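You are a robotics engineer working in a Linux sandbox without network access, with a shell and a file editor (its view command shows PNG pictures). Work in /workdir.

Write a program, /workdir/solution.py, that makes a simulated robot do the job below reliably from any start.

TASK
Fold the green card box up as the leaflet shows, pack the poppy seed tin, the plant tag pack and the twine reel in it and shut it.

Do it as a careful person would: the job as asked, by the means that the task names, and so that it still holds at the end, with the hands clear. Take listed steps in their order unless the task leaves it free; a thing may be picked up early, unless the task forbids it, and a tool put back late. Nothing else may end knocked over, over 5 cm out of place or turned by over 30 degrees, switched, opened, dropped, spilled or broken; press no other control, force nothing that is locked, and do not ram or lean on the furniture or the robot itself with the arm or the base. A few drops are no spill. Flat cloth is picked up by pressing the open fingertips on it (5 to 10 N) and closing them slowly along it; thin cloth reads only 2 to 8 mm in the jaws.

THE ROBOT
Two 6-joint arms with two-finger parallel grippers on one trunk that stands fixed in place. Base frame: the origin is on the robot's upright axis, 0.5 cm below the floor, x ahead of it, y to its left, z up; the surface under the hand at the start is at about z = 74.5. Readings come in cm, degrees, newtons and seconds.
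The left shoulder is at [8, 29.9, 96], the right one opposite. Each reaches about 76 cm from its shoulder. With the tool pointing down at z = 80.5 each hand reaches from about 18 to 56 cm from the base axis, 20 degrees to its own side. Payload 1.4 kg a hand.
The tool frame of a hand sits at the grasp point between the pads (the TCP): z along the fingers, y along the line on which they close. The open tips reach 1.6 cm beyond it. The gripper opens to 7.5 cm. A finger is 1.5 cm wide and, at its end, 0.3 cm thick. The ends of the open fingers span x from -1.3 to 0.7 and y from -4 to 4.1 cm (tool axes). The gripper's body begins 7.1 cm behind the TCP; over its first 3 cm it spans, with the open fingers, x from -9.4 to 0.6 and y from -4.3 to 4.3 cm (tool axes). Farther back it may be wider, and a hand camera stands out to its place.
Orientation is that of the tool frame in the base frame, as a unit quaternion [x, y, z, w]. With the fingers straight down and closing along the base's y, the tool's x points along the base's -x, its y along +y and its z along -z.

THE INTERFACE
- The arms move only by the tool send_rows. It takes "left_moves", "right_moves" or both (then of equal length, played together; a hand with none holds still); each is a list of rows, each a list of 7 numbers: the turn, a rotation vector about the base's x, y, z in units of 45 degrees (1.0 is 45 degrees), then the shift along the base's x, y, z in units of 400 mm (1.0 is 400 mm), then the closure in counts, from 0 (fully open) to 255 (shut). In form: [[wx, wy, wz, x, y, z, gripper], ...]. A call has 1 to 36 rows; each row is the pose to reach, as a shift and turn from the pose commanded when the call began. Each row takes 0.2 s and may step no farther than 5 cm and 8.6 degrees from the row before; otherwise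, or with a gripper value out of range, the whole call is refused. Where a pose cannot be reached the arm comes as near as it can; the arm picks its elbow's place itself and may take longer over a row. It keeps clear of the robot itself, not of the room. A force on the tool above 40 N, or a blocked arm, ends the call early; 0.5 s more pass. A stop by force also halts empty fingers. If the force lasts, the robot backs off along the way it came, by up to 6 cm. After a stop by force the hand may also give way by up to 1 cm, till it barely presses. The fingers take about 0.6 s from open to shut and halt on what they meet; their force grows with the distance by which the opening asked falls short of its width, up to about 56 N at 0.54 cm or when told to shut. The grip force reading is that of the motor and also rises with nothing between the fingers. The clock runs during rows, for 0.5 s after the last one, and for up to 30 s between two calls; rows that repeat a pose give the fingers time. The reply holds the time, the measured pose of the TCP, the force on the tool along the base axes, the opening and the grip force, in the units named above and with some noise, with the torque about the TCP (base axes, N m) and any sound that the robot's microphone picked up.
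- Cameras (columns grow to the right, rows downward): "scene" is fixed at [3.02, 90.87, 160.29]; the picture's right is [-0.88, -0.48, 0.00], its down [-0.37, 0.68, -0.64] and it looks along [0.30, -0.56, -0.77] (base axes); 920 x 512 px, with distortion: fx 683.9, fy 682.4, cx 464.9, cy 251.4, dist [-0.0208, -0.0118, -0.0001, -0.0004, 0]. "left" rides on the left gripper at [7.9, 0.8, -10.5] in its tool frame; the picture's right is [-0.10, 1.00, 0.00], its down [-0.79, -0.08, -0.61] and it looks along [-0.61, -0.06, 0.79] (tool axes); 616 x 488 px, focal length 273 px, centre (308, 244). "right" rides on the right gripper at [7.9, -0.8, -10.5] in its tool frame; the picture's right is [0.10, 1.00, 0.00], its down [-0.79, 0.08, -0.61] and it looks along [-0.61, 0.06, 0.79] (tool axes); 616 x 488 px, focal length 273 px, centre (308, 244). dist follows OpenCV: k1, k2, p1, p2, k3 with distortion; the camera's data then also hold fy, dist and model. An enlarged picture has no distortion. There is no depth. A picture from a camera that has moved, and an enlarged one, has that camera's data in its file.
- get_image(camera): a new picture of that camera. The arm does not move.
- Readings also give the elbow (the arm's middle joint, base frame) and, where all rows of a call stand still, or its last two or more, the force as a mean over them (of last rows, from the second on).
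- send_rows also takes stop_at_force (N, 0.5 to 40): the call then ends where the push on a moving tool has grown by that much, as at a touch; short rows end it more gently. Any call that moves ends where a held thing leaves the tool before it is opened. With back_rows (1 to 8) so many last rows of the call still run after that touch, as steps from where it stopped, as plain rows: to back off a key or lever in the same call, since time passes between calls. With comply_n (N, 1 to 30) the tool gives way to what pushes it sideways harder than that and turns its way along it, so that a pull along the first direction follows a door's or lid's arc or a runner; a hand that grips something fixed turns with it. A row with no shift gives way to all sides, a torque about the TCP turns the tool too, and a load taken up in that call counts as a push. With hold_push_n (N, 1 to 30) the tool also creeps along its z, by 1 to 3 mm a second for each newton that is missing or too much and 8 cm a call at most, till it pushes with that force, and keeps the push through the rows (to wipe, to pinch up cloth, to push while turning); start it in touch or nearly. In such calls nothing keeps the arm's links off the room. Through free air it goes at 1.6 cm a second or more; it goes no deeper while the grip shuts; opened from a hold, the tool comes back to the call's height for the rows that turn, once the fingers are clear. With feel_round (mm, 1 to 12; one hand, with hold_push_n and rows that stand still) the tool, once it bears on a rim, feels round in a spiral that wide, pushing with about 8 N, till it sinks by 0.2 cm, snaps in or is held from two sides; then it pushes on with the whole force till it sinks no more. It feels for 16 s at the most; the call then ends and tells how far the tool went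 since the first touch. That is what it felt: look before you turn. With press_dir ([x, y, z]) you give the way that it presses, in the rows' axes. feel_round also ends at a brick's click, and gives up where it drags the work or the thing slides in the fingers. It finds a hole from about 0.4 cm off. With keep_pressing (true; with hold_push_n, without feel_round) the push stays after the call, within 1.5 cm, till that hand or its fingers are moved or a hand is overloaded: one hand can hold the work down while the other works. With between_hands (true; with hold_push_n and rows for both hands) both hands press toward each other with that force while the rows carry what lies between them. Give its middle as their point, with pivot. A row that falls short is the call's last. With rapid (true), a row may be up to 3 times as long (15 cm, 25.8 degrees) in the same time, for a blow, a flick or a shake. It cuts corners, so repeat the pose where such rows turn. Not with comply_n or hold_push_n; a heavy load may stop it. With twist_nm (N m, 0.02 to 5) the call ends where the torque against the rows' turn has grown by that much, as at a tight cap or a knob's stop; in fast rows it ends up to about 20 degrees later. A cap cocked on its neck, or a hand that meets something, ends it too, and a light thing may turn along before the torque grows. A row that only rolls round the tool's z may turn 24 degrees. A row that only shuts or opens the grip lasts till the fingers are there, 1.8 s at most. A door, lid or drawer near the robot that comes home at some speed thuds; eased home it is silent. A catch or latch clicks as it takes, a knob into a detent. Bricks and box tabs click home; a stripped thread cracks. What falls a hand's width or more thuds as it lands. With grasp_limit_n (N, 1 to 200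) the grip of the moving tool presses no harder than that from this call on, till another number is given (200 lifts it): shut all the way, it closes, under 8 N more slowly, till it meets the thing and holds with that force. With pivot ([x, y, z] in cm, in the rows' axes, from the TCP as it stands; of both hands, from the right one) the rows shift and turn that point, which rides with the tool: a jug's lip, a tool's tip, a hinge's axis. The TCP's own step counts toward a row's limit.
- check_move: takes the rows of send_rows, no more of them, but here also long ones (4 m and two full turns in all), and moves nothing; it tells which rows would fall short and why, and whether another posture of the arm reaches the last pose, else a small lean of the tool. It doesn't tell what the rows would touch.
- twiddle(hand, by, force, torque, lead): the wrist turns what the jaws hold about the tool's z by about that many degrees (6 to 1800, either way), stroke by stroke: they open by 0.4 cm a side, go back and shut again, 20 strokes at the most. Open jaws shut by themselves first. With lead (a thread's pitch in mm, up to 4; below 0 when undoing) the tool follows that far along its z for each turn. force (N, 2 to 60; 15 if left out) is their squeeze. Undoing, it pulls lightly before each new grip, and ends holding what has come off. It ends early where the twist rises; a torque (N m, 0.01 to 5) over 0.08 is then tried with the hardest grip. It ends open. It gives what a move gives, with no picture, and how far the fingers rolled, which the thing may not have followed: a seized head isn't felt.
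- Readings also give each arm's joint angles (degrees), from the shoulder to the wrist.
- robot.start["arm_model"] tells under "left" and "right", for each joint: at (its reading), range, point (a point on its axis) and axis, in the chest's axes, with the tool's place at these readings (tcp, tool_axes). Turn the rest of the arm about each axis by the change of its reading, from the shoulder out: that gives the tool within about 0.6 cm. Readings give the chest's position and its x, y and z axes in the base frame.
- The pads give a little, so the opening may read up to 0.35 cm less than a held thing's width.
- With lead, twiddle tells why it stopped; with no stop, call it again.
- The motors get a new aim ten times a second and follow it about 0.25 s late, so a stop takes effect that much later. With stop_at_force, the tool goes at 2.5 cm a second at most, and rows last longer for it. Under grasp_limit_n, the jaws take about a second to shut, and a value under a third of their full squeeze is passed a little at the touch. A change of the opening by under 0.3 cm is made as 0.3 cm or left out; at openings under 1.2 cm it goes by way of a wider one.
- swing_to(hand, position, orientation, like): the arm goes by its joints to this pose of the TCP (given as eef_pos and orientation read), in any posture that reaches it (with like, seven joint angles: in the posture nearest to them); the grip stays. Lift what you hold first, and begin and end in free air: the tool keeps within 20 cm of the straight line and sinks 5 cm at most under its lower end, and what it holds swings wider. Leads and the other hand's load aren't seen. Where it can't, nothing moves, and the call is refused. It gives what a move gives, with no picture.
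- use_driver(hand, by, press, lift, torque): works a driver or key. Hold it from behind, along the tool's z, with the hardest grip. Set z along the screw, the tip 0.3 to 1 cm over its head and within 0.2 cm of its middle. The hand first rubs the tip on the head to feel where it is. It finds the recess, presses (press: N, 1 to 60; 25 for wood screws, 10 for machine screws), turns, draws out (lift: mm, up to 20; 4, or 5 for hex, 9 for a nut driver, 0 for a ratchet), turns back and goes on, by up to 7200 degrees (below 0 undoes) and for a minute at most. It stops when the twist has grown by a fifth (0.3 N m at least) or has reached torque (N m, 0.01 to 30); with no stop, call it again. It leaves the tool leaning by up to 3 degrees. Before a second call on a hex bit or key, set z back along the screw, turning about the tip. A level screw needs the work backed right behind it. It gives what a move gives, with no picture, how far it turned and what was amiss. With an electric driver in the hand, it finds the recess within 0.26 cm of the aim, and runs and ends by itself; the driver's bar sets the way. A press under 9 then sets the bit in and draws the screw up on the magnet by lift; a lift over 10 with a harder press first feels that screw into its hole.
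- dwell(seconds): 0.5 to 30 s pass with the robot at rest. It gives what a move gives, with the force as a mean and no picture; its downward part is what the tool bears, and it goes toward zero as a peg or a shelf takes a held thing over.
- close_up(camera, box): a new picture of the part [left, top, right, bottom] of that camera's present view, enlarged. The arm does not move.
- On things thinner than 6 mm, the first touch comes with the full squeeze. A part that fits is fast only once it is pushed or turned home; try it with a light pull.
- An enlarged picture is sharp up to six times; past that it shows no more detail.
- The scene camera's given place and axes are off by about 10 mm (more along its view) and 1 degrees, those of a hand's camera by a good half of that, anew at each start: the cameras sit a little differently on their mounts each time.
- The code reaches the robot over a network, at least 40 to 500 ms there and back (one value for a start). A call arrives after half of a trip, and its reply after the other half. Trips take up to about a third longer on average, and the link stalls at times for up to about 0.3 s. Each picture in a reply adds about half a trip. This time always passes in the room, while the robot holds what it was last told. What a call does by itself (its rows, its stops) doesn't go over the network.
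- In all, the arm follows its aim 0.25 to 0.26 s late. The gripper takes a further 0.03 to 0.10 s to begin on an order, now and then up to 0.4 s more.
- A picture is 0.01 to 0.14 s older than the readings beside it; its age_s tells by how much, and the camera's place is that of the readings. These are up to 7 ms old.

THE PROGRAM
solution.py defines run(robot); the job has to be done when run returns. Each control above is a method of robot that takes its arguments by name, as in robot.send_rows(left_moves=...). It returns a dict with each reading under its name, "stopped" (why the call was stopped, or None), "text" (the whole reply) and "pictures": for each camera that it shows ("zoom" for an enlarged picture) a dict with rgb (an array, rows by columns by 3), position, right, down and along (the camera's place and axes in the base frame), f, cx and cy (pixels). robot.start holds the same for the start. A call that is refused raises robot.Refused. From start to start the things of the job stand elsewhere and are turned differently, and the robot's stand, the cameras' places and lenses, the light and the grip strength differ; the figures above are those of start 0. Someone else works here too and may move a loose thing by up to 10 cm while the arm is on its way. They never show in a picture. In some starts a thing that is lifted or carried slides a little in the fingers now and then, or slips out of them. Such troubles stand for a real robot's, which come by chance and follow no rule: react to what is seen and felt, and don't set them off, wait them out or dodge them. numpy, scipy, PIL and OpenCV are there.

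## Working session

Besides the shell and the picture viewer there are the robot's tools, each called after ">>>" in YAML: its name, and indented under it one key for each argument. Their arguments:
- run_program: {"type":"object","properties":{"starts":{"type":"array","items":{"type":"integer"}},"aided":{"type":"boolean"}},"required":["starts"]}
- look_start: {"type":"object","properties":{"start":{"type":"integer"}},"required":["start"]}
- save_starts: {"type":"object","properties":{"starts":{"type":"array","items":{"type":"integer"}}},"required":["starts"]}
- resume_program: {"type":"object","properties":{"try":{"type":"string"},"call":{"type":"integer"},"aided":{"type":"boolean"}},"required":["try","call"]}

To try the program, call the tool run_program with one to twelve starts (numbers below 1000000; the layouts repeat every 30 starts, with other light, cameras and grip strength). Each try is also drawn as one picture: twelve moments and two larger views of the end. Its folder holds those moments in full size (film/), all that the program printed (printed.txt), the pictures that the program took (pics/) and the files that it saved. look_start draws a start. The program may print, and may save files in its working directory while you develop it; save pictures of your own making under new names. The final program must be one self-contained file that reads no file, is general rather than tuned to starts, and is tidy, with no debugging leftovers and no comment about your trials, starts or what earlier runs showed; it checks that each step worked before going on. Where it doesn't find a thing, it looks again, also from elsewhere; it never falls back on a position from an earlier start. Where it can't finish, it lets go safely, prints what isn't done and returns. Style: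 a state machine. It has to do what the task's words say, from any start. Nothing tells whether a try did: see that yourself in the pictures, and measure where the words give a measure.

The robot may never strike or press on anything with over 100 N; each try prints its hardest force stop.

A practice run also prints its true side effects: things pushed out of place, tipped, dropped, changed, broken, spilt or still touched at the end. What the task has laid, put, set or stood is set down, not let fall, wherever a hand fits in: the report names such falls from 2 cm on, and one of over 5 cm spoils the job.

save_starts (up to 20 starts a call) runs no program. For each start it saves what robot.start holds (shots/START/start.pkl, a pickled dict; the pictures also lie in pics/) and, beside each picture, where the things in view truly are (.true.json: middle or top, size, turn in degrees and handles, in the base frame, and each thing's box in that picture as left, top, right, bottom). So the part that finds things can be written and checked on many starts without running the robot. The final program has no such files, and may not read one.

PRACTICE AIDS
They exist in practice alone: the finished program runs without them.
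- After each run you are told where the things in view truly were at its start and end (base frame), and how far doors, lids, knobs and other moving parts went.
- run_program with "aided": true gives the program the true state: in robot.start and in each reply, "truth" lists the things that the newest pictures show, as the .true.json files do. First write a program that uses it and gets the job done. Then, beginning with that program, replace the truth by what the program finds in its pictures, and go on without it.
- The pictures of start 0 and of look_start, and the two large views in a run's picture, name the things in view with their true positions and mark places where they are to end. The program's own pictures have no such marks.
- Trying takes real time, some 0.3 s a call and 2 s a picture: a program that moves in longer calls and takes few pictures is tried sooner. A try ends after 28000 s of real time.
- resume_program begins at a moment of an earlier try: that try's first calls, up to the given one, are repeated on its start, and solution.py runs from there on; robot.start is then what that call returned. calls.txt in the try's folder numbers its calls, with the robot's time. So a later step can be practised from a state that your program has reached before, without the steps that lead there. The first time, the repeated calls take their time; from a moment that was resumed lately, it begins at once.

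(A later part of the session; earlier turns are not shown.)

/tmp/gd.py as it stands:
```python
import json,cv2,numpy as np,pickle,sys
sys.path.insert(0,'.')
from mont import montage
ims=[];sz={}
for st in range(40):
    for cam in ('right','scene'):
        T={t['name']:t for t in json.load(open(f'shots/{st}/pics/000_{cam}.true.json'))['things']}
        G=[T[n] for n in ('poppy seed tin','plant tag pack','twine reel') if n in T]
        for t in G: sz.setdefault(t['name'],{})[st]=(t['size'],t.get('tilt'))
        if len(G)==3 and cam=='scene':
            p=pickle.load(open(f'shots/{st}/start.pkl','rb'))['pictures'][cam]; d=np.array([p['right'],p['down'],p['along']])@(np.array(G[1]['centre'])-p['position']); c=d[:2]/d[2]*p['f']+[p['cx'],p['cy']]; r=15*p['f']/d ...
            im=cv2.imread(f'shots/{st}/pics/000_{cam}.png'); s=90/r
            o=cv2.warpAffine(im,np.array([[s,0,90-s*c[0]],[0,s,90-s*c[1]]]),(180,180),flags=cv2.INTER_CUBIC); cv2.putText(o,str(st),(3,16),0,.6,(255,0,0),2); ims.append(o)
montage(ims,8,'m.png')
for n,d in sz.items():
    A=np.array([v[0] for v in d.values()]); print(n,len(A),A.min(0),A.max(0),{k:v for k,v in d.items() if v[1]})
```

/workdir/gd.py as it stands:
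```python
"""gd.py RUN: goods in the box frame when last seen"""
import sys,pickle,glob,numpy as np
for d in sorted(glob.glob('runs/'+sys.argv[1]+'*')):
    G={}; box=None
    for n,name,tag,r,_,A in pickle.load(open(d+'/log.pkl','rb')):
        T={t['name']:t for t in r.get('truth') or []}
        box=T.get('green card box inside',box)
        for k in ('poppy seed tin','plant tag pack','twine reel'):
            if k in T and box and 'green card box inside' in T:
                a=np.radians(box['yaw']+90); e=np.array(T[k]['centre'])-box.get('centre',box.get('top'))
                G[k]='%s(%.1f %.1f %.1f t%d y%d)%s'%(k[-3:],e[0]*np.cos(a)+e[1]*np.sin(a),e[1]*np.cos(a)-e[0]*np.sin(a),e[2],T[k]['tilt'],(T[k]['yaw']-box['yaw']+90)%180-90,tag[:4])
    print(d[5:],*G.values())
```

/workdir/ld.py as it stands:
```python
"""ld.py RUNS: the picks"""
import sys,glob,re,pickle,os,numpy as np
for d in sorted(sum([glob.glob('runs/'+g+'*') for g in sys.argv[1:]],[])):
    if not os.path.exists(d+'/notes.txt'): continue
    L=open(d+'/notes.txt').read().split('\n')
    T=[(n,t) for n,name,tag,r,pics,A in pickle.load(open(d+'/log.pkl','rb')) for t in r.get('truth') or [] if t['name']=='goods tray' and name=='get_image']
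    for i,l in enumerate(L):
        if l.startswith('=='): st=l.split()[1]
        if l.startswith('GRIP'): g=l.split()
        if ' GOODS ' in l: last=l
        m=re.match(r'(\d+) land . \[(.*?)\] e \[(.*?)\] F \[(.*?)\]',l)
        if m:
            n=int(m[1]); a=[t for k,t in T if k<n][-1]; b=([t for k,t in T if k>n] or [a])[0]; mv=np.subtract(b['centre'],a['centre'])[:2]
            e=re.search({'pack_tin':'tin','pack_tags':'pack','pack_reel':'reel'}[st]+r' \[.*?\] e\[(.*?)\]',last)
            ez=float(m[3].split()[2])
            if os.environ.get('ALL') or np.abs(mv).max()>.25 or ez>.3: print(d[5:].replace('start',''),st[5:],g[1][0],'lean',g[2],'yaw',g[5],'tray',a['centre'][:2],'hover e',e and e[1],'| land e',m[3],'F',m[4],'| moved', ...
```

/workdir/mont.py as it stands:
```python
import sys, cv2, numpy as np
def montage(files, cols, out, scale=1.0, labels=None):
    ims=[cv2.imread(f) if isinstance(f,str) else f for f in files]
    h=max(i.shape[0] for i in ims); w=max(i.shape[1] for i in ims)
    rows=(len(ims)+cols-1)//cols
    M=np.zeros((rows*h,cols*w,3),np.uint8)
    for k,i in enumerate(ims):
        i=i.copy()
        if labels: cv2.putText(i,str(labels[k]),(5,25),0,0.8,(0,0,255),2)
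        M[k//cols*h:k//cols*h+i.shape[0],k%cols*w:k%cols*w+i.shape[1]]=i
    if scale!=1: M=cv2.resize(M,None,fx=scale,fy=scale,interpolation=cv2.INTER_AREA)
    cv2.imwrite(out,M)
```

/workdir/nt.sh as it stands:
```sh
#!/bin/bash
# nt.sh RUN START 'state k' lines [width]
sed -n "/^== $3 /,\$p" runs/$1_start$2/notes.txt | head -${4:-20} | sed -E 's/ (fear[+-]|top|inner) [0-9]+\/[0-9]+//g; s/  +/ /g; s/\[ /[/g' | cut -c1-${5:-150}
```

>>> run_program:
  starts: [180,182,186,199,202,205,185,188]
  aided: true

```text
start 180: the program ran to its end; ended at 1032 s after 778 calls; force stops 0; side effects: none; picture: runs/109_start180/film.png
truly, at the start (base frame, cm): green card box middle [35.3, 22.9, 74.6], turned -87.0 degrees; poppy seed tin middle [25.6, -6.9, 75.9], turned -83.0 degrees; green card box inside top [35.5, 22.9, 74.8], turned -87.0 degrees; plant tag pack middle [33.9, -5.9, 75.8], turned -79.0 degrees; twine reel middle [42.2, -5.0, 75.9], turned -83.0 degrees; moisture meter middle [22.2, -60.4, 91.5], turned 97.0 degrees; green card box back wall middle [44.3, 23.4, 74.6], turned to -0.0 degrees (shut 90.0, open 0.0); green card box front wall middle [26.3, 22.3, 74.6], turned to -0.0 degrees (shut 90.0, open 0.0); green card box left side middle [34.6, 34.9, 74.6], turned to 0.0 degrees (shut 90.0, open 0.0); green card box right side middle [36.1, 10.9, 74.6], turned to 0.0 degrees (shut 90.0, open 0.0); green card box wall top middle [23.6, 22.1, 74.6], turned to -0.0 degrees (shut 90.0, open 0.0); green card box left back ear middle [43.6, 35.4, 74.6], turned to 0.0 degrees (shut 90.0, open 0.0); green card box right back ear middle [45.0, 11.4, 74.6], turned to 0.0 degrees (shut 90.0, open 0.0); green card box inner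 wall middle [21.0, 22.0, 74.6], turned to 0.0 degrees (shut 90.0, open 0.0); green card box left front ear middle [25.4, 34.3, 74.6], turned to -0.0 degrees (shut 90.0, open 0.0); green card box right front ear middle [26.8, 10.3, 74.6], turned to -0.0 degrees (shut 90.0, open 0.0)
truly, at the end (base frame, cm): green card box inside top [38.9, 15.6, 74.8], turned -91.0 degrees; green card box left side middle [39.0, 25.3, 77.0], turned to 90.6 degrees (shut 90.0, open 0.0); green card box left lid wing middle [39.5, 24.7, 77.2], turned to 92.9 degrees (shut 90.0, open 0.0); green card box wall top middle [32.4, 15.8, 79.3], turned to 88.5 degrees (shut 90.0, open 0.0); green card box front wall middle [32.1, 15.8, 77.0], turned to 89.4 degrees (shut 90.0, open 0.0); green card box lid middle [39.5, 15.6, 79.0], turned to 95.5 degrees (shut 90.0, open 0.0); green card box lid flap middle [33.3, 15.7, 76.8], turned to 84.1 degrees (shut 90.0, open 0.0); green card box back wall middle [45.5, 15.5, 77.0], turned to 87.5 degrees (shut 90.0, open 0.0); green card box right lid wing middle [39.1, 6.5, 77.2], turned to 91.4 degrees (shut 90.0, open 0.0); green card box right side middle [38.6, 6.0, 77.0], turned to 89.8 degrees (shut 90.0, open 0.0); goods tray middle [33.9, -5.9, 75.0], turned -83.0 degrees; seedling tray middle [49.5, -61.5, 94.2], turned 97.0 degrees; seed box leaflet middle [58.5, 60.2, 87.7], turned -95.0 degrees
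truly, parts that move: green card box back wall turns from 90 (shut) to 0 (open) degrees: -0 at the start, -0.7 to 90.6 on the way, 87.5 at the end; green card box front wall turns from 90 (shut) to 0 (open) degrees: -0 at the start, -0 to 90.6 on the way, 89.4 at the end; green card box left side turns from 90 (shut) to 0 (open) degrees: 0 at the start, 0 to 139.9 on the way, 90.6 at the end; green card box right side turns from 90 (shut) to 0 (open) degrees: 0 at the start, 0 to 140.1 on the way, 89.8 at the end; green card box wall top turns from 90 (shut) to 0 (open) degrees: -0 at the start, -0 to 98.4 on the way, 88.5 at the end; green card box left back ear turns from 90 (shut) to 0 (open) degrees: 0 at the start, -11.3 to 153.8 on the way, 89.4 at the end; green card box right back ear turns from 90 (shut) to 0 (open) degrees: 0 at the start, -11.6 to 156.3 on the way, 89.4 at the end; green card box inner wall turns from 90 (shut) to 0 (open) degrees: 0 at the start, 0 to 109.3 on the way, 90.7 at the end
END {'place_blank': 4} finish

start 182: the program ran to its end; ended at 1297 s after 788 calls; force stops 0; side effects: none; picture: runs/109_start182/film.png
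truly, at the start (base frame, cm): green card box middle [40.4, 12.1, 75.1], turned -95.0 degrees; poppy seed tin middle [23.2, -12.8, 76.2], turned -96.0 degrees; green card box inside top [40.6, 12.1, 75.2], turned -95.0 degrees; plant tag pack middle [31.8, -13.7, 76.3], turned -92.0 degrees; twine reel middle [40.4, -14.6, 76.3], turned -96.0 degrees; green card box front wall middle [31.4, 12.9, 75.1], turned to -0.0 degrees (shut 90.0, open 0.0); goods tray middle [31.8, -13.7, 75.5], turned -96.0 degrees; green card box wall top middle [28.7, 13.2, 75.1], turned to -0.0 degrees (shut 90.0, open 0.0); green card box inner wall middle [26.1, 13.4, 75.1], turned to 0.0 degrees (shut 90.0, open 0.0); green card box right front ear middle [30.1, 1.0, 75.1], turned to -0.0 degrees (shut 90.0, open 0.0); green card box left front ear middle [32.3, 24.9, 75.1], turned to -0.0 degrees (shut 90.0, open 0.0); green card box right side middle [39.3, 0.2, 75.1], turned to 0.0 degrees (shut 90.0, open 0.0); green card box left side middle [41.5, 24.1, 75.1], turned to 0.0 degrees (shut 90.0, open 0.0); green card box back wall middle [49.4, 11.3, 75.1], turned to -0.0 degrees (shut 90.0, open 0.0); green card box right back ear middle [48.2, -0.6, 75.1], turned to 0.0 degrees (shut 90.0, open 0.0); green card box left back ear middle [50.4, 23.3, 75.1], turned to 0.0 degrees (shut 90.0, open 0.0)
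truly, at the end (base frame, cm): green card box left side middle [38.5, 21.0, 77.5], turned to 91.5 degrees (shut 90.0, open 0.0); green card box left lid wing middle [39.0, 20.5, 77.7], turned to 92.4 degrees (shut 90.0, open 0.0); green card box wall top middle [32.1, 11.4, 79.8], turned to 91.5 degrees (shut 90.0, open 0.0); green card box front wall middle [31.8, 11.4, 77.5], turned to 89.4 degrees (shut 90.0, open 0.0); green card box lid middle [39.2, 11.4, 79.5], turned to 95.5 degrees (shut 90.0, open 0.0); green card box lid flap middle [32.9, 11.4, 77.2], turned to 84.1 degrees (shut 90.0, open 0.0); goods tray middle [31.5, -13.4, 75.5], turned -97.0 degrees; green card box back wall middle [45.2, 11.4, 77.5], turned to 87.5 degrees (shut 90.0, open 0.0); moisture meter middle [8.3, -64.3, 92.0], turned 84.0 degrees; seed box leaflet middle [57.6, 46.8, 88.2], turned -99.0 degrees; green card box right side middle [38.4, 1.7, 77.5], turned to 89.8 degrees (shut 90.0, open 0.0)
truly, parts that move: green card box front wall turns from 90 (shut) to 0 (open) degrees: -0 at the start, -0 to 90.6 on the way, 89.4 at the end; green card box wall top turns from 90 (shut) to 0 (open) degrees: -0 at the start, -0 to 98.3 on the way, 91.5 at the end; green card box inner wall turns from 90 (shut) to 0 (open) degrees: 0 at the start, 0 to 109.5 on the way, 87.7 at the end; green card box right front ear turns from 90 (shut) to 0 (open) degrees: -0 at the start, -11.8 to 117.8 on the way, 89.6 at the end; green card box left front ear turns from 90 (shut) to 0 (open) degrees: -0 at the start, -16.3 to 130.7 on the way, 89.6 at the end; green card box right side turns from 90 (shut) to 0 (open) degrees: 0 at the start, 0 to 140.1 on the way, 89.8 at the end; green card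 box left side turns from 90 (shut) to 0 (open) degrees: 0 at the start, 0 to 141.9 on the way, 91.5 at the end; green card box back wall turns from 90 (shut) to 0 (open) degrees: -0 at the start, -0.7 to 90.7 on the way, 87.5 at the end
END {'place_blank': 3} finish

start 186: the program ran to its end; ended at 1122 s after 761 calls; force stops 0; side effects: none; picture: runs/109_start186/film.png
truly, at the start (base frame, cm): green card box middle [37.8, 21.5, 74.8], turned -105.0 degrees; poppy seed tin middle [25.2, -8.9, 76.1], turned -89.0 degrees; green card box inside top [37.9, 21.4, 75.0], turned -105.0 degrees; plant tag pack middle [33.5, -8.8, 76.0], turned -85.0 degrees; twine reel middle [41.8, -8.7, 76.1], turned -89.0 degrees; green card box front wall middle [29.1, 23.9, 74.8], turned to -0.0 degrees (shut 90.0, open 0.0); green card box left side middle [41.0, 33.1, 74.8], turned to 0.0 degrees (shut 90.0, open 0.0); green card box left front ear middle [32.1, 35.5, 74.8], turned to -0.0 degrees (shut 90.0, open 0.0); green card box wall top middle [26.5, 24.6, 74.8], turned to -0.0 degrees (shut 90.0, open 0.0); green card box inner wall middle [23.9, 25.3, 74.8], turned to 0.0 degrees (shut 90.0, open 0.0); goods tray middle [33.5, -8.8, 75.3], turned -89.0 degrees; green card box back wall middle [46.5, 19.1, 74.8], turned to -0.0 degrees (shut 90.0, open 0.0); green card box left back ear middle [49.6, 30.7, 74.8], turned to 0.0 degrees (shut 90.0, open 0.0); green card box right side middle [34.6, 9.9, 74.8], turned to 0.0 degrees (shut 90.0, open 0.0); green card box right front ear middle [25.7, 12.4, 74.8], turned to -0.0 degrees (shut 90.0, open 0.0); green card box right back ear middle [43.2, 7.5, 74.8], turned to 0.0 degrees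 (shut 90.0, open 0.0)
truly, at the end (base frame, cm): green card box left side middle [37.3, 21.6, 77.2], turned to 91.0 degrees (shut 90.0, open 0.0); green card box left lid wing middle [37.8, 21.1, 77.4], turned to 93.4 degrees (shut 90.0, open 0.0); moisture meter middle [16.1, -61.8, 91.6], turned 91.0 degrees; green card box wall top middle [31.3, 11.7, 79.5], turned to 91.5 degrees (shut 90.0, open 0.0); green card box lid middle [38.4, 12.0, 79.2], turned to 95.5 degrees (shut 90.0, open 0.0); green card box front wall middle [31.0, 11.7, 77.2], turned to 89.4 degrees (shut 90.0, open 0.0); green card box lid flap middle [32.1, 11.8, 77.0], turned to 84.1 degrees (shut 90.0, open 0.0); green card box back wall middle [44.4, 12.2, 77.2], turned to 87.5 degrees (shut 90.0, open 0.0); goods tray middle [33.5, -8.8, 75.3], turned -89.0 degrees; seedling tray middle [43.2, -65.7, 94.2], turned 91.0 degrees; green card box right side middle [38.0, 2.3, 77.2], turned to 89.8 degrees (shut 90.0, open 0.0); seed box leaflet middle [63.8, 53.9, 88.0], turned -103.0 degrees
truly, parts that move: green card box front wall turns from 90 (shut) to 0 (open) degrees: -0 at the start, -0 to 90.6 on the way, 89.4 at the end; green card box left side turns from 90 (shut) to 0 (open) degrees: 0 at the start, 0 to 141.4 on the way, 91 at the end; green card box left front ear turns from 90 (shut) to 0 (open) degrees: -0 at the start, -14.5 to 126.9 on the way, 89.6 at the end; green card box wall top turns from 90 (shut) to 0 (open) degrees: -0 at the start, -0 to 98.2 on the way, 91.5 at the end; green card box inner wall turns from 90 (shut) to 0 (open) degrees: 0 at the start, 0 to 110.2 on the way, 87.7 at the end; green card box back wall turns from 90 (shut) to 0 (open)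 degrees: -0 at the start, -0.7 to 90.7 on the way, 87.5 at the end; green card box left back ear turns from 90 (shut) to 0 (open) degrees: 0 at the start, -14.4 to 156 on the way, 89.5 at the end; green card box right side turns from 90 (shut) to 0 (open) degrees: 0 at the start, 0 to 142.1 on the way, 89.8 at the end
END {'place_blank': 3} finish

start 199: the program ran to its end; ended at 1208 s after 791 calls; force stops 0; side effects: none; picture: runs/109_start199/film.png
truly, at the start (base frame, cm): green card box middle [34.8, 25.5, 74.8], turned -97.0 degrees; poppy seed tin middle [22.7, -3.3, 76.0], turned -85.0 degrees; green card box inside top [35.0, 25.5, 74.9], turned -97.0 degrees; plant tag pack middle [31.1, -2.5, 75.9], turned -81.0 degrees; twine reel middle [39.6, -1.8, 76.0], turned -85.0 degrees; goods tray middle [31.1, -2.5, 75.2], turned -85.0 degrees; green card box front wall middle [25.9, 26.6, 74.8], turned to -0.0 degrees (shut 90.0, open 0.0); green card box wall top middle [23.2, 26.9, 74.8], turned to -0.0 degrees (shut 90.0, open 0.0); green card box inner wall middle [20.6, 27.2, 74.8], turned to 0.0 degrees (shut 90.0, open 0.0); green card box right side middle [33.4, 13.6, 74.8], turned to 0.0 degrees (shut 90.0, open 0.0); green card box right front ear middle [24.2, 14.7, 74.8], turned to -0.0 degrees (shut 90.0, open 0.0); green card box back wall middle [43.8, 24.5, 74.8], turned to -0.0 degrees (shut 90.0, open 0.0); green card box left side middle [36.3, 37.5, 74.8], turned to 0.0 degrees (shut 90.0, open 0.0); green card box left front ear middle [27.1, 38.5, 74.8], turned to -0.0 degrees (shut 90.0, open 0.0); green card box right back ear middle [42.3, 12.6, 74.8], turned to 0.0 degrees (shut 90.0, open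 0.0); green card box left back ear middle [45.2, 36.4, 74.8], turned to 0.0 degrees (shut 90.0, open 0.0)
truly, at the end (base frame, cm): moisture meter middle [20.1, -56.2, 91.7], turned 95.0 degrees; green card box left side middle [38.2, 27.9, 77.1], turned to 90.8 degrees (shut 90.0, open 0.0); green card box left lid wing middle [38.7, 27.4, 77.4], turned to 92.7 degrees (shut 90.0, open 0.0); green card box wall top middle [32.0, 18.1, 79.5], turned to 90.3 degrees (shut 90.0, open 0.0); green card box lid middle [39.0, 18.2, 79.1], turned to 95.5 degrees (shut 90.0, open 0.0); green card box front wall middle [31.6, 18.1, 77.1], turned to 89.4 degrees (shut 90.0, open 0.0); green card box lid flap middle [32.8, 18.2, 76.9], turned to 84.1 degrees (shut 90.0, open 0.0); green card box back wall middle [45.1, 18.3, 77.1], turned to 87.5 degrees (shut 90.0, open 0.0); seedling tray middle [47.4, -58.2, 94.3], turned 95.0 degrees; green card box right side middle [38.4, 8.6, 77.1], turned to 89.8 degrees (shut 90.0, open 0.0); goods tray middle [31.1, -2.5, 75.2], turned -85.0 degrees; seed box leaflet middle [57.5, 63.8, 87.9], turned -93.0 degrees; copper watering jug middle [-0.5, -64.4, 96.9], turned -65.0 degrees
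truly, parts that move: green card box front wall turns from 90 (shut) to 0 (open) degrees: -0 at the start, -0 to 90.7 on the way, 89.4 at the end; green card box wall top turns from 90 (shut) to 0 (open) degrees: -0 at the start, -0 to 98.2 on the way, 90.3 at the end; green card box inner wall turns from 90 (shut) to 0 (open) degrees: 0 at the start, 0 to 107 on the way, 88.8 at the end; green card box right side turns from 90 (shut) to 0 (open) degrees: 0 at the start, 0 to 138.2 on the way, 89.8 at the end; green card box right front ear turns from 90 (shut) to 0 (open) degrees: -0 at the start, -7.8 to 117.3 on the way, 89.6 at the end; green card box back wall turns from 90 (shut) to 0 (open) degrees: -0 at the start, -0.8 to 90.6 on the way, 87.5 at the end; green card box left side turns from 90 (shut) to 0 (open) degrees: 0 at the start, 0 to 144 on the way, 90.8 at the end; green card box left front ear turns from 90 (shut) to 0 (open) degrees: -0 at the start, -22.1 to 130.1 on the way, 89.6 at the end
END {'place_blank': 3, 'right_front_ear': 3} finish

start 202: the program ran to its end; ended at 976 s after 765 calls; force stops 0; side effects: none; picture: runs/109_start202/film.png
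truly, at the start (base frame, cm): green card box middle [42.4, 11.8, 74.7], turned -115.0 degrees; poppy seed tin middle [26.2, -16.3, 76.0], turned -92.0 degrees; green card box inside top [42.5, 11.7, 74.9], turned -115.0 degrees; plant tag pack middle [35.3, -16.5, 75.9], turned -88.0 degrees; twine reel middle [44.4, -16.8, 76.0], turned -92.0 degrees; goods tray middle [35.3, -16.5, 75.2], turned -92.0 degrees; green card box right front ear middle [28.9, 4.9, 74.7], turned to -0.0 degrees (shut 90.0, open 0.0); green card box front wall middle [34.2, 15.7, 74.7], turned to -0.0 degrees (shut 90.0, open 0.0); green card box wall top middle [31.8, 16.8, 74.7], turned to -0.0 degrees (shut 90.0, open 0.0); green card box right side middle [37.2, 0.9, 74.7], turned to 0.0 degrees (shut 90.0, open 0.0); green card box inner wall middle [29.4, 17.9, 74.7], turned to 0.0 degrees (shut 90.0, open 0.0); green card box right back ear middle [45.4, -2.9, 74.7], turned to 0.0 degrees (shut 90.0, open 0.0); green card box back wall middle [50.5, 8.0, 74.7], turned to -0.0 degrees (shut 90.0, open 0.0); green card box left front ear middle [39.2, 26.6, 74.7], turned to -0.0 degrees (shut 90.0, open 0.0); green card box left side middle [47.5, 22.7, 74.7], turned to 0.0 degrees (shut 90.0, open 0.0); green card box right lid wing middle [53.8, -5.7, 74.7], turned to 0.0 degrees (shut 90.0, open 0.0)
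truly, at the end (base frame, cm): green card box inside top [39.0, 12.1, 74.9], turned -88.0 degrees; green card box left side middle [38.5, 21.7, 77.1], turned to 91.1 degrees (shut 90.0, open 0.0); green card box left lid wing middle [39.0, 21.2, 77.4], turned to 92.5 degrees (shut 90.0, open 0.0); green card box wall top middle [32.5, 11.9, 79.5], turned to 85.2 degrees (shut 90.0, open 0.0); goods tray middle [35.4, -16.5, 75.2], turned -92.0 degrees; green card box lid middle [39.6, 12.1, 79.1], turned to 95.4 degrees (shut 90.0, open 0.0); green card box inner wall middle [32.9, 11.9, 77.2], turned to 93.9 degrees (shut 90.0, open 0.0); green card box front wall middle [32.2, 11.8, 77.1], turned to 89.4 degrees (shut 90.0, open 0.0); green card box lid flap middle [33.4, 11.9, 76.9], turned to 84.3 degrees (shut 90.0, open 0.0); green card box back wall middle [45.6, 12.3, 77.1], turned to 87.5 degrees (shut 90.0, open 0.0); moisture meter middle [15.8, -68.8, 91.6], turned 88.0 degrees; green card box right side middle [39.2, 2.4, 77.1], turned to 89.8 degrees (shut 90.0, open 0.0); seed box leaflet middle [68.2, 45.0, 87.9], turned -93.0 degrees; seedling tray middle [42.7, -73.8, 93.9], turned 88.0 degrees
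truly, parts that move: green card box right front ear turns from 90 (shut) to 0 (open) degrees: -0 at the start, -11.7 to 116.7 on the way, 89.6 at the end; green card box front wall turns from 90 (shut) to 0 (open) degrees: -0 at the start, -0 to 90.6 on the way, 89.4 at the end; green card box wall top turns from 90 (shut) to 0 (open) degrees: -0 at the start, -0 to 98.2 on the way, 85.2 at the end; green card box right side turns from 90 (shut) to 0 (open) degrees: 0 at the start, 0 to 140.1 on the way, 89.8 at the end; green card box inner wall turns from 90 (shut) to 0 (open) degrees: 0 at the start, 0 to 110.3 on the way, 93.9 at the end; green card box right back ear turns from 90 (shut) to 0 (open) degrees: 0 at the start, -11.6 to 164.7 on the way, 89.5 at the end; green card box back wall turns from 90 (shut) to 0 (open) degrees: -0 at the start, -0.7 to 90.7 on the way, 87.5 at the end; green card box left front ear turns from 90 (shut) to 0 (open) degrees: -0 at the start, -9.1 to 119.6 on the way, 89.6 at the end
END {'place_blank': 4} finish

start 205: the program ran to its end; ended at 1226 s after 812 calls; force stops 1, the hardest at 40 N; side effects: none; picture: runs/109_start205/film.png
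truly, at the start (base frame, cm): green card box middle [32.9, 21.2, 75.0], turned -85.0 degrees; poppy seed tin middle [25.6, -5.5, 76.1], turned -85.0 degrees; green card box inside top [33.1, 21.3, 75.1], turned -85.0 degrees; plant tag pack middle [33.6, -4.8, 76.1], turned -81.0 degrees; twine reel middle [41.6, -4.1, 76.3], turned -85.0 degrees; moisture meter middle [20.2, -58.9, 91.8], turned 95.0 degrees; green card box left side middle [31.9, 33.2, 75.0], turned to 0.0 degrees (shut 90.0, open 0.0); green card box front wall middle [23.9, 20.5, 75.0], turned to -0.0 degrees (shut 90.0, open 0.0); green card box wall top middle [21.2, 20.2, 75.0], turned to -0.0 degrees (shut 90.0, open 0.0); green card box left front ear middle [22.7, 32.4, 75.0], turned to -0.0 degrees (shut 90.0, open 0.0); green card box back wall middle [41.9, 22.0, 75.0], turned to -0.0 degrees (shut 90.0, open 0.0); green card box inner wall middle [18.6, 20.0, 75.0], turned to 0.0 degrees (shut 90.0, open 0.0); green card box left back ear middle [40.8, 34.0, 75.0], turned to 0.0 degrees (shut 90.0, open 0.0); green card box right side middle [33.9, 9.3, 75.0], turned to 0.0 degrees (shut 90.0, open 0.0); seedling tray middle [47.5, -60.8, 94.5], turned 95.0 degrees; green card box right front ear middle [24.7, 8.5, 75.0], turned to -0.0 degrees (shut 90.0, open 0.0)
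truly, at the end (base frame, cm): green card box inside top [38.0, 16.9, 75.1], turned -91.0 degrees; green card box left side middle [38.1, 26.4, 77.4], turned to 91.5 degrees (shut 90.0, open 0.0); green card box left lid wing middle [38.6, 26.0, 77.6], turned to 93.2 degrees (shut 90.0, open 0.0); green card box wall top middle [31.5, 17.0, 79.7], turned to 90.8 degrees (shut 90.0, open 0.0); green card box lid middle [38.6, 16.8, 79.4], turned to 95.5 degrees (shut 90.0, open 0.0); green card box front wall middle [31.2, 17.0, 77.4], turned to 89.4 degrees (shut 90.0, open 0.0); green card box lid flap middle [32.4, 17.0, 77.1], turned to 84.1 degrees (shut 90.0, open 0.0); green card box back wall middle [44.6, 16.7, 77.4], turned to 87.5 degrees (shut 90.0, open 0.0); green card box right lid wing middle [38.2, 7.7, 77.6], turned to 90.3 degrees (shut 90.0, open 0.0); green card box right side middle [37.7, 7.2, 77.4], turned to 89.8 degrees (shut 90.0, open 0.0); seedling tray middle [47.5, -60.8, 94.5], turned 95.0 degrees; goods tray middle [33.6, -4.8, 75.5], turned -85.0 degrees; seed box leaflet middle [60.1, 60.3, 88.1], turned -70.0 degrees; copper watering jug middle [-0.4, -67.0, 97.1], turned -65.0 degrees
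truly, parts that move: green card box left side turns from 90 (shut) to 0 (open) degrees: 0 at the start, 0 to 141.6 on the way, 91.5 at the end; green card box front wall turns from 90 (shut) to 0 (open) degrees: -0 at the start, -0 to 90.6 on the way, 89.4 at the end; green card box wall top turns from 90 (shut) to 0 (open) degrees: -0 at the start, -0 to 98.3 on the way, 90.8 at the end; green card box left front ear turns from 90 (shut) to 0 (open) degrees: -0 at the start, -14.8 to 128 on the way, 89.6 at the end; green card box back wall turns from 90 (shut) to 0 (open) degrees: -0 at the start, -0.8 to 90.6 on the way, 87.5 at the end; green card box inner wall turns from 90 (shut) to 0 (open) degrees: 0 at the start, 0 to 108.6 on the way, 88.3 at the end; green card box left back ear turns from 90 (shut) to 0 (open) degrees: 0 at the start, -14.8 to 152.8 on the way, 88.8 at the end; green card box right side turns from 90 (shut) to 0 (open) degrees: 0 at the start, 0 to 140 on the way, 89.8 at the end
END {'place_blank': 4} finish

start 185: the program ran to its end; ended at 1339 s after 996 calls; force stops 0; side effects: none; picture: runs/109_start185/film.png
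truly, at the start (base frame, cm): green card box middle [47.1, 33.2, 74.5], turned 25.0 degrees; poppy seed tin middle [42.0, -1.9, 75.6], turned -87.0 degrees; green card box inside top [47.1, 33.4, 74.6], turned 25.0 degrees; plant tag pack middle [49.9, -1.5, 75.7], turned -83.0 degrees; twine reel middle [57.9, -1.1, 75.7], turned -87.0 degrees; moisture meter middle [34.6, -55.1, 91.3], turned 93.0 degrees; green card box left side middle [36.2, 28.1, 74.5], turned to 0.0 degrees (shut 90.0, open 0.0); green card box left front ear middle [40.2, 19.8, 74.5], turned to -0.0 degrees (shut 90.0, open 0.0); green card box left back ear middle [32.5, 36.3, 74.5], turned to 0.0 degrees (shut 90.0, open 0.0); copper watering jug middle [13.7, -62.5, 96.6], turned -67.0 degrees; green card box left lid wing middle [29.7, 44.7, 74.5], turned to 0.0 degrees (shut 90.0, open 0.0); green card box front wall middle [50.9, 25.1, 74.5], turned to -0.0 degrees (shut 90.0, open 0.0); green card box back wall middle [43.3, 41.4, 74.5], turned to -0.0 degrees (shut 90.0, open 0.0); green card box wall top middle [52.1, 22.6, 74.5], turned to -0.0 degrees (shut 90.0, open 0.0); green card box inner wall middle [53.2, 20.2, 74.5], turned to -0.0 degrees (shut 90.0, open 0.0); green card box lid middle [39.7, 49.1, 74.5], turned to -0.0 degrees (shut 90.0, open 0.0)
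truly, at the end (base frame, cm): green card box inside top [38.3, 19.2, 74.6], turned -89.0 degrees; moisture meter middle [34.6, -55.1, 91.3], turned 93.0 degrees; green card box left side middle [38.0, 28.9, 76.8], turned to 90.3 degrees (shut 90.0, open 0.0); green card box wall top middle [31.8, 19.2, 79.2], turned to 86.7 degrees (shut 90.0, open 0.0); green card box left lid wing middle [38.5, 28.3, 77.1], turned to 92.7 degrees (shut 90.0, open 0.0); green card box lid middle [38.8, 19.2, 78.8], turned to 95.5 degrees (shut 90.0, open 0.0); green card box inner wall middle [32.1, 19.2, 76.9], turned to 92.4 degrees (shut 90.0, open 0.0); green card box front wall middle [31.4, 19.2, 76.8], turned to 89.4 degrees (shut 90.0, open 0.0); green card box lid flap middle [32.6, 19.2, 76.6], turned to 84.1 degrees (shut 90.0, open 0.0); green card box back wall middle [44.9, 19.3, 76.8], turned to 87.5 degrees (shut 90.0, open 0.0); green card box right side middle [38.2, 9.6, 76.8], turned to 89.8 degrees (shut 90.0, open 0.0); copper watering jug middle [13.7, -62.5, 96.6], turned -67.0 degrees; seedling tray middle [61.8, -58.0, 93.7], turned 93.0 degrees; goods tray middle [49.9, -1.5, 74.9], turned -87.0 degrees
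truly, parts that move: green card box left side turns from 90 (shut) to 0 (open) degrees: 0 at the start, -0.4 to 142.7 on the way, 90.3 at the end; green card box left front ear turns from 90 (shut) to 0 (open) degrees: -0 at the start, -18.4 to 125.7 on the way, 89.6 at the end; green card box left back ear turns from 90 (shut) to 0 (open) degrees: 0 at the start, -18.4 to 152.7 on the way, 89.4 at the end; green card box left lid wing turns from 90 (shut) to 0 (open) degrees: 0 at the start, 0 to 156.7 on the way, 92.7 at the end; green card box front wall turns from 90 (shut) to 0 (open) degrees: -0 at the start, -1.3 to 90.6 on the way, 89.4 at the end; green card box back wall turns from 90 (shut) to 0 (open) degrees: -0 at the start, -0.8 to 90.6 on the way, 87.5 at the end; green card box wall top turns from 90 (shut) to 0 (open) degrees: -0 at the start, -0 to 98.2 on the way, 86.7 at the end; green card box inner wall turns from 90 (shut) to 0 (open) degrees: -0 at the start, -0 to 110.3 on the way, 92.4 at the end
END {'place_blank': 9, 'right_side': 4, 'right_front_ear': 3, 'right_back_ear': 3} finish

start 188: the program ran to its end; ended at 1218 s after 777 calls; force stops 0; side effects: none; picture: runs/109_start188/film.png
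truly, at the start (base frame, cm): green card box middle [49.3, 24.3, 73.5], turned -87.0 degrees; poppy seed tin middle [41.2, -2.2, 74.7], turned -87.0 degrees; green card box inside top [49.5, 24.4, 73.6], turned -87.0 degrees; plant tag pack middle [49.3, -1.7, 74.7], turned -83.0 degrees; twine reel middle [57.3, -1.2, 74.7], turned -87.0 degrees; moisture meter middle [34.3, -55.4, 90.3], turned 93.0 degrees; green card box inner wall middle [35.0, 23.5, 73.5], turned to 0.0 degrees (shut 90.0, open 0.0); green card box wall top middle [37.6, 23.7, 73.5], turned to -0.0 degrees (shut 90.0, open 0.0); green card box front wall middle [40.3, 23.8, 73.5], turned to -0.0 degrees (shut 90.0, open 0.0); seedling tray middle [61.5, -58.1, 92.8], turned 93.0 degrees; green card box left front ear middle [39.4, 35.8, 73.5], turned to -0.0 degrees (shut 90.0, open 0.0); green card box right front ear middle [40.8, 11.8, 73.5], turned to -0.0 degrees (shut 90.0, open 0.0); green card box left side middle [48.6, 36.3, 73.5], turned to 0.0 degrees (shut 90.0, open 0.0); green card box right side middle [50.0, 12.3, 73.5], turned to 0.0 degrees (shut 90.0, open 0.0); green card box back wall middle [58.3, 24.9, 73.5], turned to -0.0 degrees (shut 90.0, open 0.0); green card box left back ear middle [57.6, 36.8, 73.5], turned to 0.0 degrees (shut 90.0, open 0.0)
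truly, at the end (base frame, cm): moisture meter middle [34.3, -55.4, 90.3], turned 93.0 degrees; green card box left side middle [37.4, 28.5, 75.8], turned to 90.6 degrees (shut 90.0, open 0.0); green card box left lid wing middle [37.9, 28.0, 76.1], turned to 92.8 degrees (shut 90.0, open 0.0); green card box wall top middle [31.2, 18.8, 78.2], turned to 91.1 degrees (shut 90.0, open 0.0); green card box lid middle [38.2, 18.9, 77.8], turned to 95.5 degrees (shut 90.0, open 0.0); green card box front wall middle [30.8, 18.8, 75.8], turned to 89.4 degrees (shut 90.0, open 0.0); green card box lid flap middle [32.0, 18.8, 75.6], turned to 84.1 degrees (shut 90.0, open 0.0); green card box back wall middle [44.3, 19.0, 75.8], turned to 87.5 degrees (shut 90.0, open 0.0); green card box right side middle [37.7, 9.3, 75.8], turned to 89.8 degrees (shut 90.0, open 0.0); copper watering jug middle [13.5, -62.9, 95.6], turned -67.0 degrees; seedling tray middle [61.5, -58.1, 92.8], turned 93.0 degrees; goods tray middle [49.3, -1.7, 73.9], turned -87.0 degrees
truly, parts that move: green card box inner wall turns from 90 (shut) to 0 (open) degrees: 0 at the start, 0 to 107.7 on the way, 88.1 at the end; green card box wall top turns from 90 (shut) to 0 (open) degrees: -0 at the start, -0 to 98.5 on the way, 91.1 at the end; green card box front wall turns from 90 (shut) to 0 (open) degrees: -0 at the start, -0 to 90.6 on the way, 89.4 at the end; green card box left front ear turns from 90 (shut) to 0 (open) degrees: -0 at the start, -20.4 to 130.3 on the way, 89.6 at the end; green card box right front ear turns from 90 (shut) to 0 (open) degrees: -0 at the start, -7.3 to 114.6 on the way, 89.6 at the end; green card box left side turns from 90 (shut) to 0 (open) degrees: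 0 at the start, 0 to 143.4 on the way, 90.6 at the end; green card box right side turns from 90 (shut) to 0 (open) degrees: 0 at the start, 0 to 138 on the way, 89.8 at the end; green card box back wall turns from 90 (shut) to 0 (open) degrees: -0 at the start, -0.8 to 90.6 on the way, 87.5 at the end
END {'place_blank': 4} finish
```

```bash
cd /workdir; ALL=1 python3 ld.py 109 | cut -c1-200; grep -H -E 'FAIL|limit' runs/109*/notes.txt | cut -c1-220; python3 gd.py 109 | cut -c1-200 | head -30
```

```text
109_180 tin l lean 20 yaw 38 tray [33.9, -5.9] hover e -0.5 -0.8 | land e 1.2 1.  0.8 F -1  0  7 | moved [ 0.  -0.1]
109_180 tags l lean 0 yaw 100 tray [33.9, -6.0] hover e -0.  -0.2 | land e -0.1 -0.1  0.7 F -1  2  5 | moved [0. 0.]
109_180 reel r lean 20 yaw -106 tray [33.9, -6.0] hover e 0.1 0.3 | land e 0.2 0.  0.4 F 0 1 5 | moved [0.  0.1]
109_182 tin r lean 20 yaw -104 tray [31.8, -13.7] hover e -0.5 -0.2 | land e  0.8 -1.1  0.4 F -1 -2 14 | moved [-0.3  0.3]
109_182 tags r lean 10 yaw -95 tray [31.5, -13.4] hover e -0.3 -0.3 | land e -0.1 -0.2  0.3 F  0 -1  7 | moved [0. 0.]
109_182 reel r lean 5 yaw -146 tray [31.5, -13.4] hover e -0.3 -0.1 | land e 0.1 0.1 0.3 F 1 0 5 | moved [0. 0.]
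109_185 tin l lean 5 yaw 158 tray [49.9, -1.5] hover e  0.6 -0.2 | land e -0.2  0.1  0.8 F 0 1 5 | moved [0. 0.]
109_185 tags r lean 25 yaw -85 tray [49.9, -1.5] hover e -0.9  0.4 | land e 0.3 0.1 0.8 F 5 0 8 | moved [0. 0.]
109_185 reel r lean 30 yaw -161 tray [49.9, -1.5] hover e -0.6 -0.  | land e -0.1  0.1  0.7 F -6 -4  4 | moved [0. 0.]
109_186 tin r lean 20 yaw -112 tray [33.5, -8.8] hover e -0.9  0.2 | land e -0.1 -0.2  0.4 F  0 -2 12 | moved [0. 0.]
109_186 tags r lean 0 yaw -85 tray [33.5, -8.8] hover e -0.8 -0.3 | land e -0.1  0.   0.3 F 0 1 6 | moved [0. 0.]
109_186 reel r lean 5 yaw -160 tray [33.5, -8.8] hover e -0.7 -0.2 | land e -0.   0.1  0.4 F 2 2 7 | moved [0. 0.]
109_188 tin l lean 5 yaw 158 tray [49.3, -1.7] hover e  0.2 -0.2 | land e  0.1 -0.1  1.2 F -3  2  6 | moved [0. 0.]
109_188 tags r lean 15 yaw -80 tray [49.3, -1.7] hover e -0.6  0.2 | land e  0.  -0.2  0.3 F  1 -1  3 | moved [0. 0.]
109_188 reel r lean 30 yaw -151 tray [49.3, -1.7] hover e -0.5 -0.3 | land e 0.  0.1 0.5 F -2 -1  4 | moved [0. 0.]
109_199 tin l lean 5 yaw 106 tray [31.1, -2.5] hover e -0.2 -0.6 | land e 0.2 0.4 1.1 F -1  1 11 | moved [0. 0.]
109_199 tags l lean 0 yaw 100 tray [31.1, -2.5] hover e -0.  -0.2 | land e  0.1 -0.1  0.9 F -1  1  7 | moved [0. 0.]
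109_199 reel l lean 0 yaw 166 tray [31.1, -2.5] hover e 0.2 0.  | land e  0.  -0.3  1.1 F  3 -4 10 | moved [0. 0.]
109_202 tin r lean 20 yaw -104 tray [35.3, -16.5] hover e -0.8  0.6 | land e -0.7 -0.6  0.4 F -4 -3 18 | moved [0.1 0. ]
109_202 tags r lean 10 yaw -90 tray [35.4, -16.5] hover e -0.8  0.3 | land e -0.1 -0.2  0.4 F  0 -1  7 | moved [0. 0.]
109_202 reel r lean 5 yaw -151 tray [35.4, -16.5] hover e -0.6  0.1 | land e -0.  -0.1  0.4 F 1 0 7 | moved [0. 0.]
109_205 tin l lean 0 yaw 130 tray [33.6, -4.8] hover e  0.9 -0.7 | land e -0. -0.  1. F -2  2  7 | moved [0. 0.]
109_205 tags l lean 0 yaw 100 tray [33.6, -4.8] hover e  0.6 -0.3 | land e -0.  -0.1  1.1 F  1 -2  8 | moved [0. 0.]
109_205 reel l lean 5 yaw 168 tray [33.6, -4.8] hover e 1.3 0.  | land e  0.  -0.2  1.1 F  1 -1  7 | moved [0. 0.]
runs/109_start205/notes.txt:TEXT 368 ['stopped in row 3 (left hand): the force on the tool passed its limit at 40 N (the readings are from after the stop)']
109_start180 tin(2.7 4.2 1.0 t0 y-40)fini ack(-2.4 -0.3 0.9 t0 y-1)fini eel(2.9 -4.3 1.0 t0 y-74)fini
109_start182 tin(2.5 3.7 1.0 t0 y-44)fini ack(-2.4 -0.5 1.0 t0 y-1)fini eel(2.7 -4.5 1.0 t0 y-73)fini
109_start185 tin(2.4 4.5 0.9 t0 y42)fini ack(-1.7 -0.2 1.0 t0 y-1)fini eel(2.7 -5.7 1.0 t0 y-22)fini
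109_start186 tin(1.9 3.9 1.0 t0 y-32)shut ack(-2.6 -2.3 0.9 t0 y-1)shut eel(2.7 -4.2 1.0 t0 y-42)shut
109_start188 tin(1.8 4.4 1.0 t0 y41)shut ack(-2.6 -2.4 1.0 t0 y-3)shut eel(2.6 -4.5 1.0 t0 y-13)shut
109_start199 tin(1.9 4.4 1.0 t0 y-87)fini ack(-2.7 -1.6 0.9 t0 y1)fini eel(2.2 -3.9 1.0 t0 y-9)fini
109_start202 tin(2.3 3.8 1.0 t0 y-45)fini ack(-2.3 -1.1 0.9 t0 y-2)fini eel(3.4 -4.1 1.1 t0 y-65)fini
109_start205 tin(2.2 4.2 0.9 t0 y-28)fini ack(-2.4 0.1 0.9 t0 y2)fini eel(2.5 -4.1 1.0 t0 y-19)fini
```

```bash
cd /workdir; for s in 180 182 202; do ./nt.sh 109 $s 'pack_tin 1' 16 170 | grep -v -E 'pinch|LOOK'; done; cat dev/kin.py | cut -c1-200
```

```text
== pack_tin 1 565 t 771.5
584 GOODS [1.2 1.1 3.1] reel [4.9 -22.3] e[0.2 0.1] tin [-9.8 -22.2] e[0.2 -0.1] pack [-1.8 -21.4] e[-0.2 -0.3]
GRIP left 20 1.4 yaw 38 1.6 yaw 172 [2.9 4.4 0.6]
589 GOODS [0. 1.1 2. ] tin [-10.5 -22.9] e[-0.5 -0.8]
CHECK 592 left hand would fall short: row 1, 2, 3, 4, 5, 6, 7, 8 (row 1: the arm would meet the robot's body; short by 0.6 cm and 0.0 degree
596 land l [-9.3 -21.9 0.9] e [1.2 1. 0.8] F [-1 0 7] g 7.49 back 34 box (35.7, 15.2, -1.0, 0)
CHECK 597 left hand would fall short: row 1, 2, 3 (row 1: the arm would meet the robot's body; short by 2.5 cm and 2.0 degrees; no clear pos
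600 rise l [-9.3 -22.4 1.3] e [1.2 0.5 0.3] F [0 1 -1] g 7.51
CHECK 601 left hand would fall short: row 1, 2, 3, 4, 5, 6, 7 (row 1: the arm would meet the robot's body; short by 0.4 cm and 0.0 degrees; 
603 grip l [-9.8 -22.5 1.3] e [0.7 0.4 0.3] F [0 0 0] g 4.73
609 put l [2.8 4.4 0.8] e [-0.3 0. 0.5] F [-2 0 11] g 4.73
== pack_tin 2 619 t 843.6
622 GOODS [0. 1.2 2.8] tin [3. 4.1] e[-0. -0.1]
== pack_tin 1 531 t 902.5
550 GOODS [1.2 1.2 3.2] reel [4.8 -24.5] e[-0.4 -0. ] tin [-12.3 -22.7] e[-0.3 -0. ] pack [-3.9 -23.8] e[-0.5 -0.2]
GRIP right 20 1.1 yaw -104 1.7 yaw -146 [2.9 4.6 0.6]
555 GOODS [0. 1.2 2.4] tin [-12.5 -23. ] e[-0.5 -0.2]
CHECK 556 right hand would fall short: row 1, 2, 3, 4 (row 1: the arm would meet the robot's body; short by 0.7 cm and 1.0 degrees; no clear
CHECK 560 right hand would fall short: row 1, 2, 3, 4, 5, 6, 7, 8 (row 1: the arm would meet the robot's body; short by 0.6 cm and 0.0 degre
563 land r [-12.2 -23. 0.5] e [0.8 -1.1 0.4] F [-1 -2 14] g 6.2 box (35.3, 10.0, 0.0, 0)
CHECK 564 right hand would fall short: row 1 (row 1: the arm would meet the robot's body; short by 2.0 cm and 2.0 degrees; another posture o
566 rise r [-12.6 -22. 0.8] e [0.5 -0.2 0.2] F [0 0 -2] g 6.2
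568 grip r [-12.7 -21.6 1. ] e [0.3 0.2 0.4] F [1 2 0] g 4.39
574 put r [2.8 4.5 1.1] e [-0.1 -0.1 0.8] F [1 1 8] g 4.39
== pack_tin 2 584 t 985.4
587 GOODS [0. 1.2 1.8] tin [2.7 3.6] e[0.1 -0.2]
== pack_tin 1 555 t 726.2
574 GOODS [1.2 1.2 3.4] reel [8.1 -27. ] e[-0.3 0.2] tin [-10.2 -26. ] e[-0.4 0.6] pack [-1.1 -26.4] e[-0.4 0.4]
GRIP right 20 1.2 yaw -104 1.7 yaw -146 [2.9 4.6 0.6]
579 GOODS [0. 1.2 2.1] tin [-10.7 -26. ] e[-0.8 0.6]
583 land r [-11.1 -26. 0.6] e [-0.7 -0.6 0.4] F [-4 -3 18] g 6.29 back 33 wing+ 93 box (35.9, 10.2, 2.0, 0)
585 rise r [-10.2 -25.6 1.1] e [0.2 -0.2 0.3] F [0 -1 -2] g 6.31
587 grip r [-10.2 -25.6 1.1] e [0.2 -0.2 0.3] F [1 0 -1] g 4.49
593 put r [2.9 4.4 1. ] e [0. -0.2 0.7] F [0 0 4] g 4.49
== pack_tin 2 603 t 790.4
606 GOODS [0. 1.1 1.5] tin [2.5 3.6] e[0.2 -0.2]
== pack_tags 1 606 t 792.8
611 GOODS [1.2 0. 3.1] reel [8.1 -26.7] e[-0.5 0.2] pack [-1. -26.] e[-0.5 0.6]
GRIP right 10 1.8 yaw -90 1.4 yaw -90 [-2.3 0.2 0.6]
# ---------------------------------------------------------------- the arms' geometry

SIDE = {"left": 1.0, "right": -1.0}
LOW = np.array([-148.0, -88, 2, -88, 2, -118])
HIGH = np.array([173.0, 118, 175, 88, 178, 118])
COLLAR, UPPER_ARM, WRIST = 2.0, 26.4, 7.4
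FOREARM, HAND = np.array([24.5, 0, 6.0]), np.array([16.63, 0, -4.4])
STRAIGHT = np.array([0, 0, 90, 0, 90, 0])
FLANGE = rot(Y, 90)


def shoulder(hand):
    return np.array([6.0, 30 * SIDE[hand], 96])


def joints_of(reading, hand):
    """The six joint angles of an arm; the readings hold a seventh that never moves."""
    return np.delete(np.array(reading[hand + "_joint angles"], float), 2)


def fk(hand, q, full=False):
    """The tool's place and axes at these joint angles; if full, also a point and the axis of every joint."""
    side, a, root = SIDE[hand], q - STRAIGHT, shoulder(hand)
    R = rot(Z, -side * a[0])
    points, across = [root, root + R[:, 0] * COLLAR], R[:, 1]
    for angle, link in zip(a[1:4], (UPPER_ARM * Z, FOREARM, WRIST * X)):
        R = R @ rot(Y, angle)
        points.append(points[-1] + R @ link)
    upright = side * R[:, 2]
    R = R @ rot(Z, side * a[4]) @ rot(X, -side * a[5])
    pose = points[-1] + R @ HAND, R @ FLANGE
    if full:
        return (*pose, np.array(points + points[-1:]), np.array([-side * Z, across, across, across, upright, -side * R[:, 0]]))
    return pose


def ik(hand, p, T):
    """Joint angles for a tool pose (None beyond reach) and the least margin to a joint's limit, in degrees."""
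    side, forearm = SIDE[hand], np.linalg.norm(FOREARM)
    wrist = p - T @ FLANGE.T @ HAND - shoulder(hand)
    R = rot(Z, -azimuth(wrist)) @ T @ FLANGE.T
    pitch = (math.atan2(-R[2, 0], R[0, 0]) + math.pi / 2) % (2 * math.pi) - math.pi / 2
    swivel, roll = math.asin(np.clip(R[1, 0], -1, 1)), math.atan2(-R[1, 2], R[1, 1])
    out, up = math.hypot(*wrist[:2]) - COLLAR - WRIST * math.cos(pitch), wrist[2] + WRIST * math.sin(pitch)
    cosine = (out ** 2 + up ** 2 - UPPER_ARM ** 2 - forearm ** 2) / (2 * UPPER_ARM * forearm)
    if abs(cosine) >= 1:
        return None, -10 - 3 * abs(math.hypot(out, up) - UPPER_ARM - forearm)
    bend = math.acos(cosine)
    lift = math.atan2(out, up) - math.atan2(forearm * math.sin(bend), UPPER_ARM + forearm * cosine)
    elbow = bend - math.atan2(FOREARM[0], FOREARM[2])
    q = np.r_[-side * azimuth(wrist), np.degrees([lift, elbow, pitch - lift - elbow, side * swivel, -side * roll])] + STRAIGHT
    return q, min(np.min(q - LOW), np.min(HIGH - q), 0.3 * (math.degrees(bend) - 8))


def homeward(hand, p):
    """The heading from p to the hand's shoulder."""
    return azimuth(shoulder(hand) - p)
```

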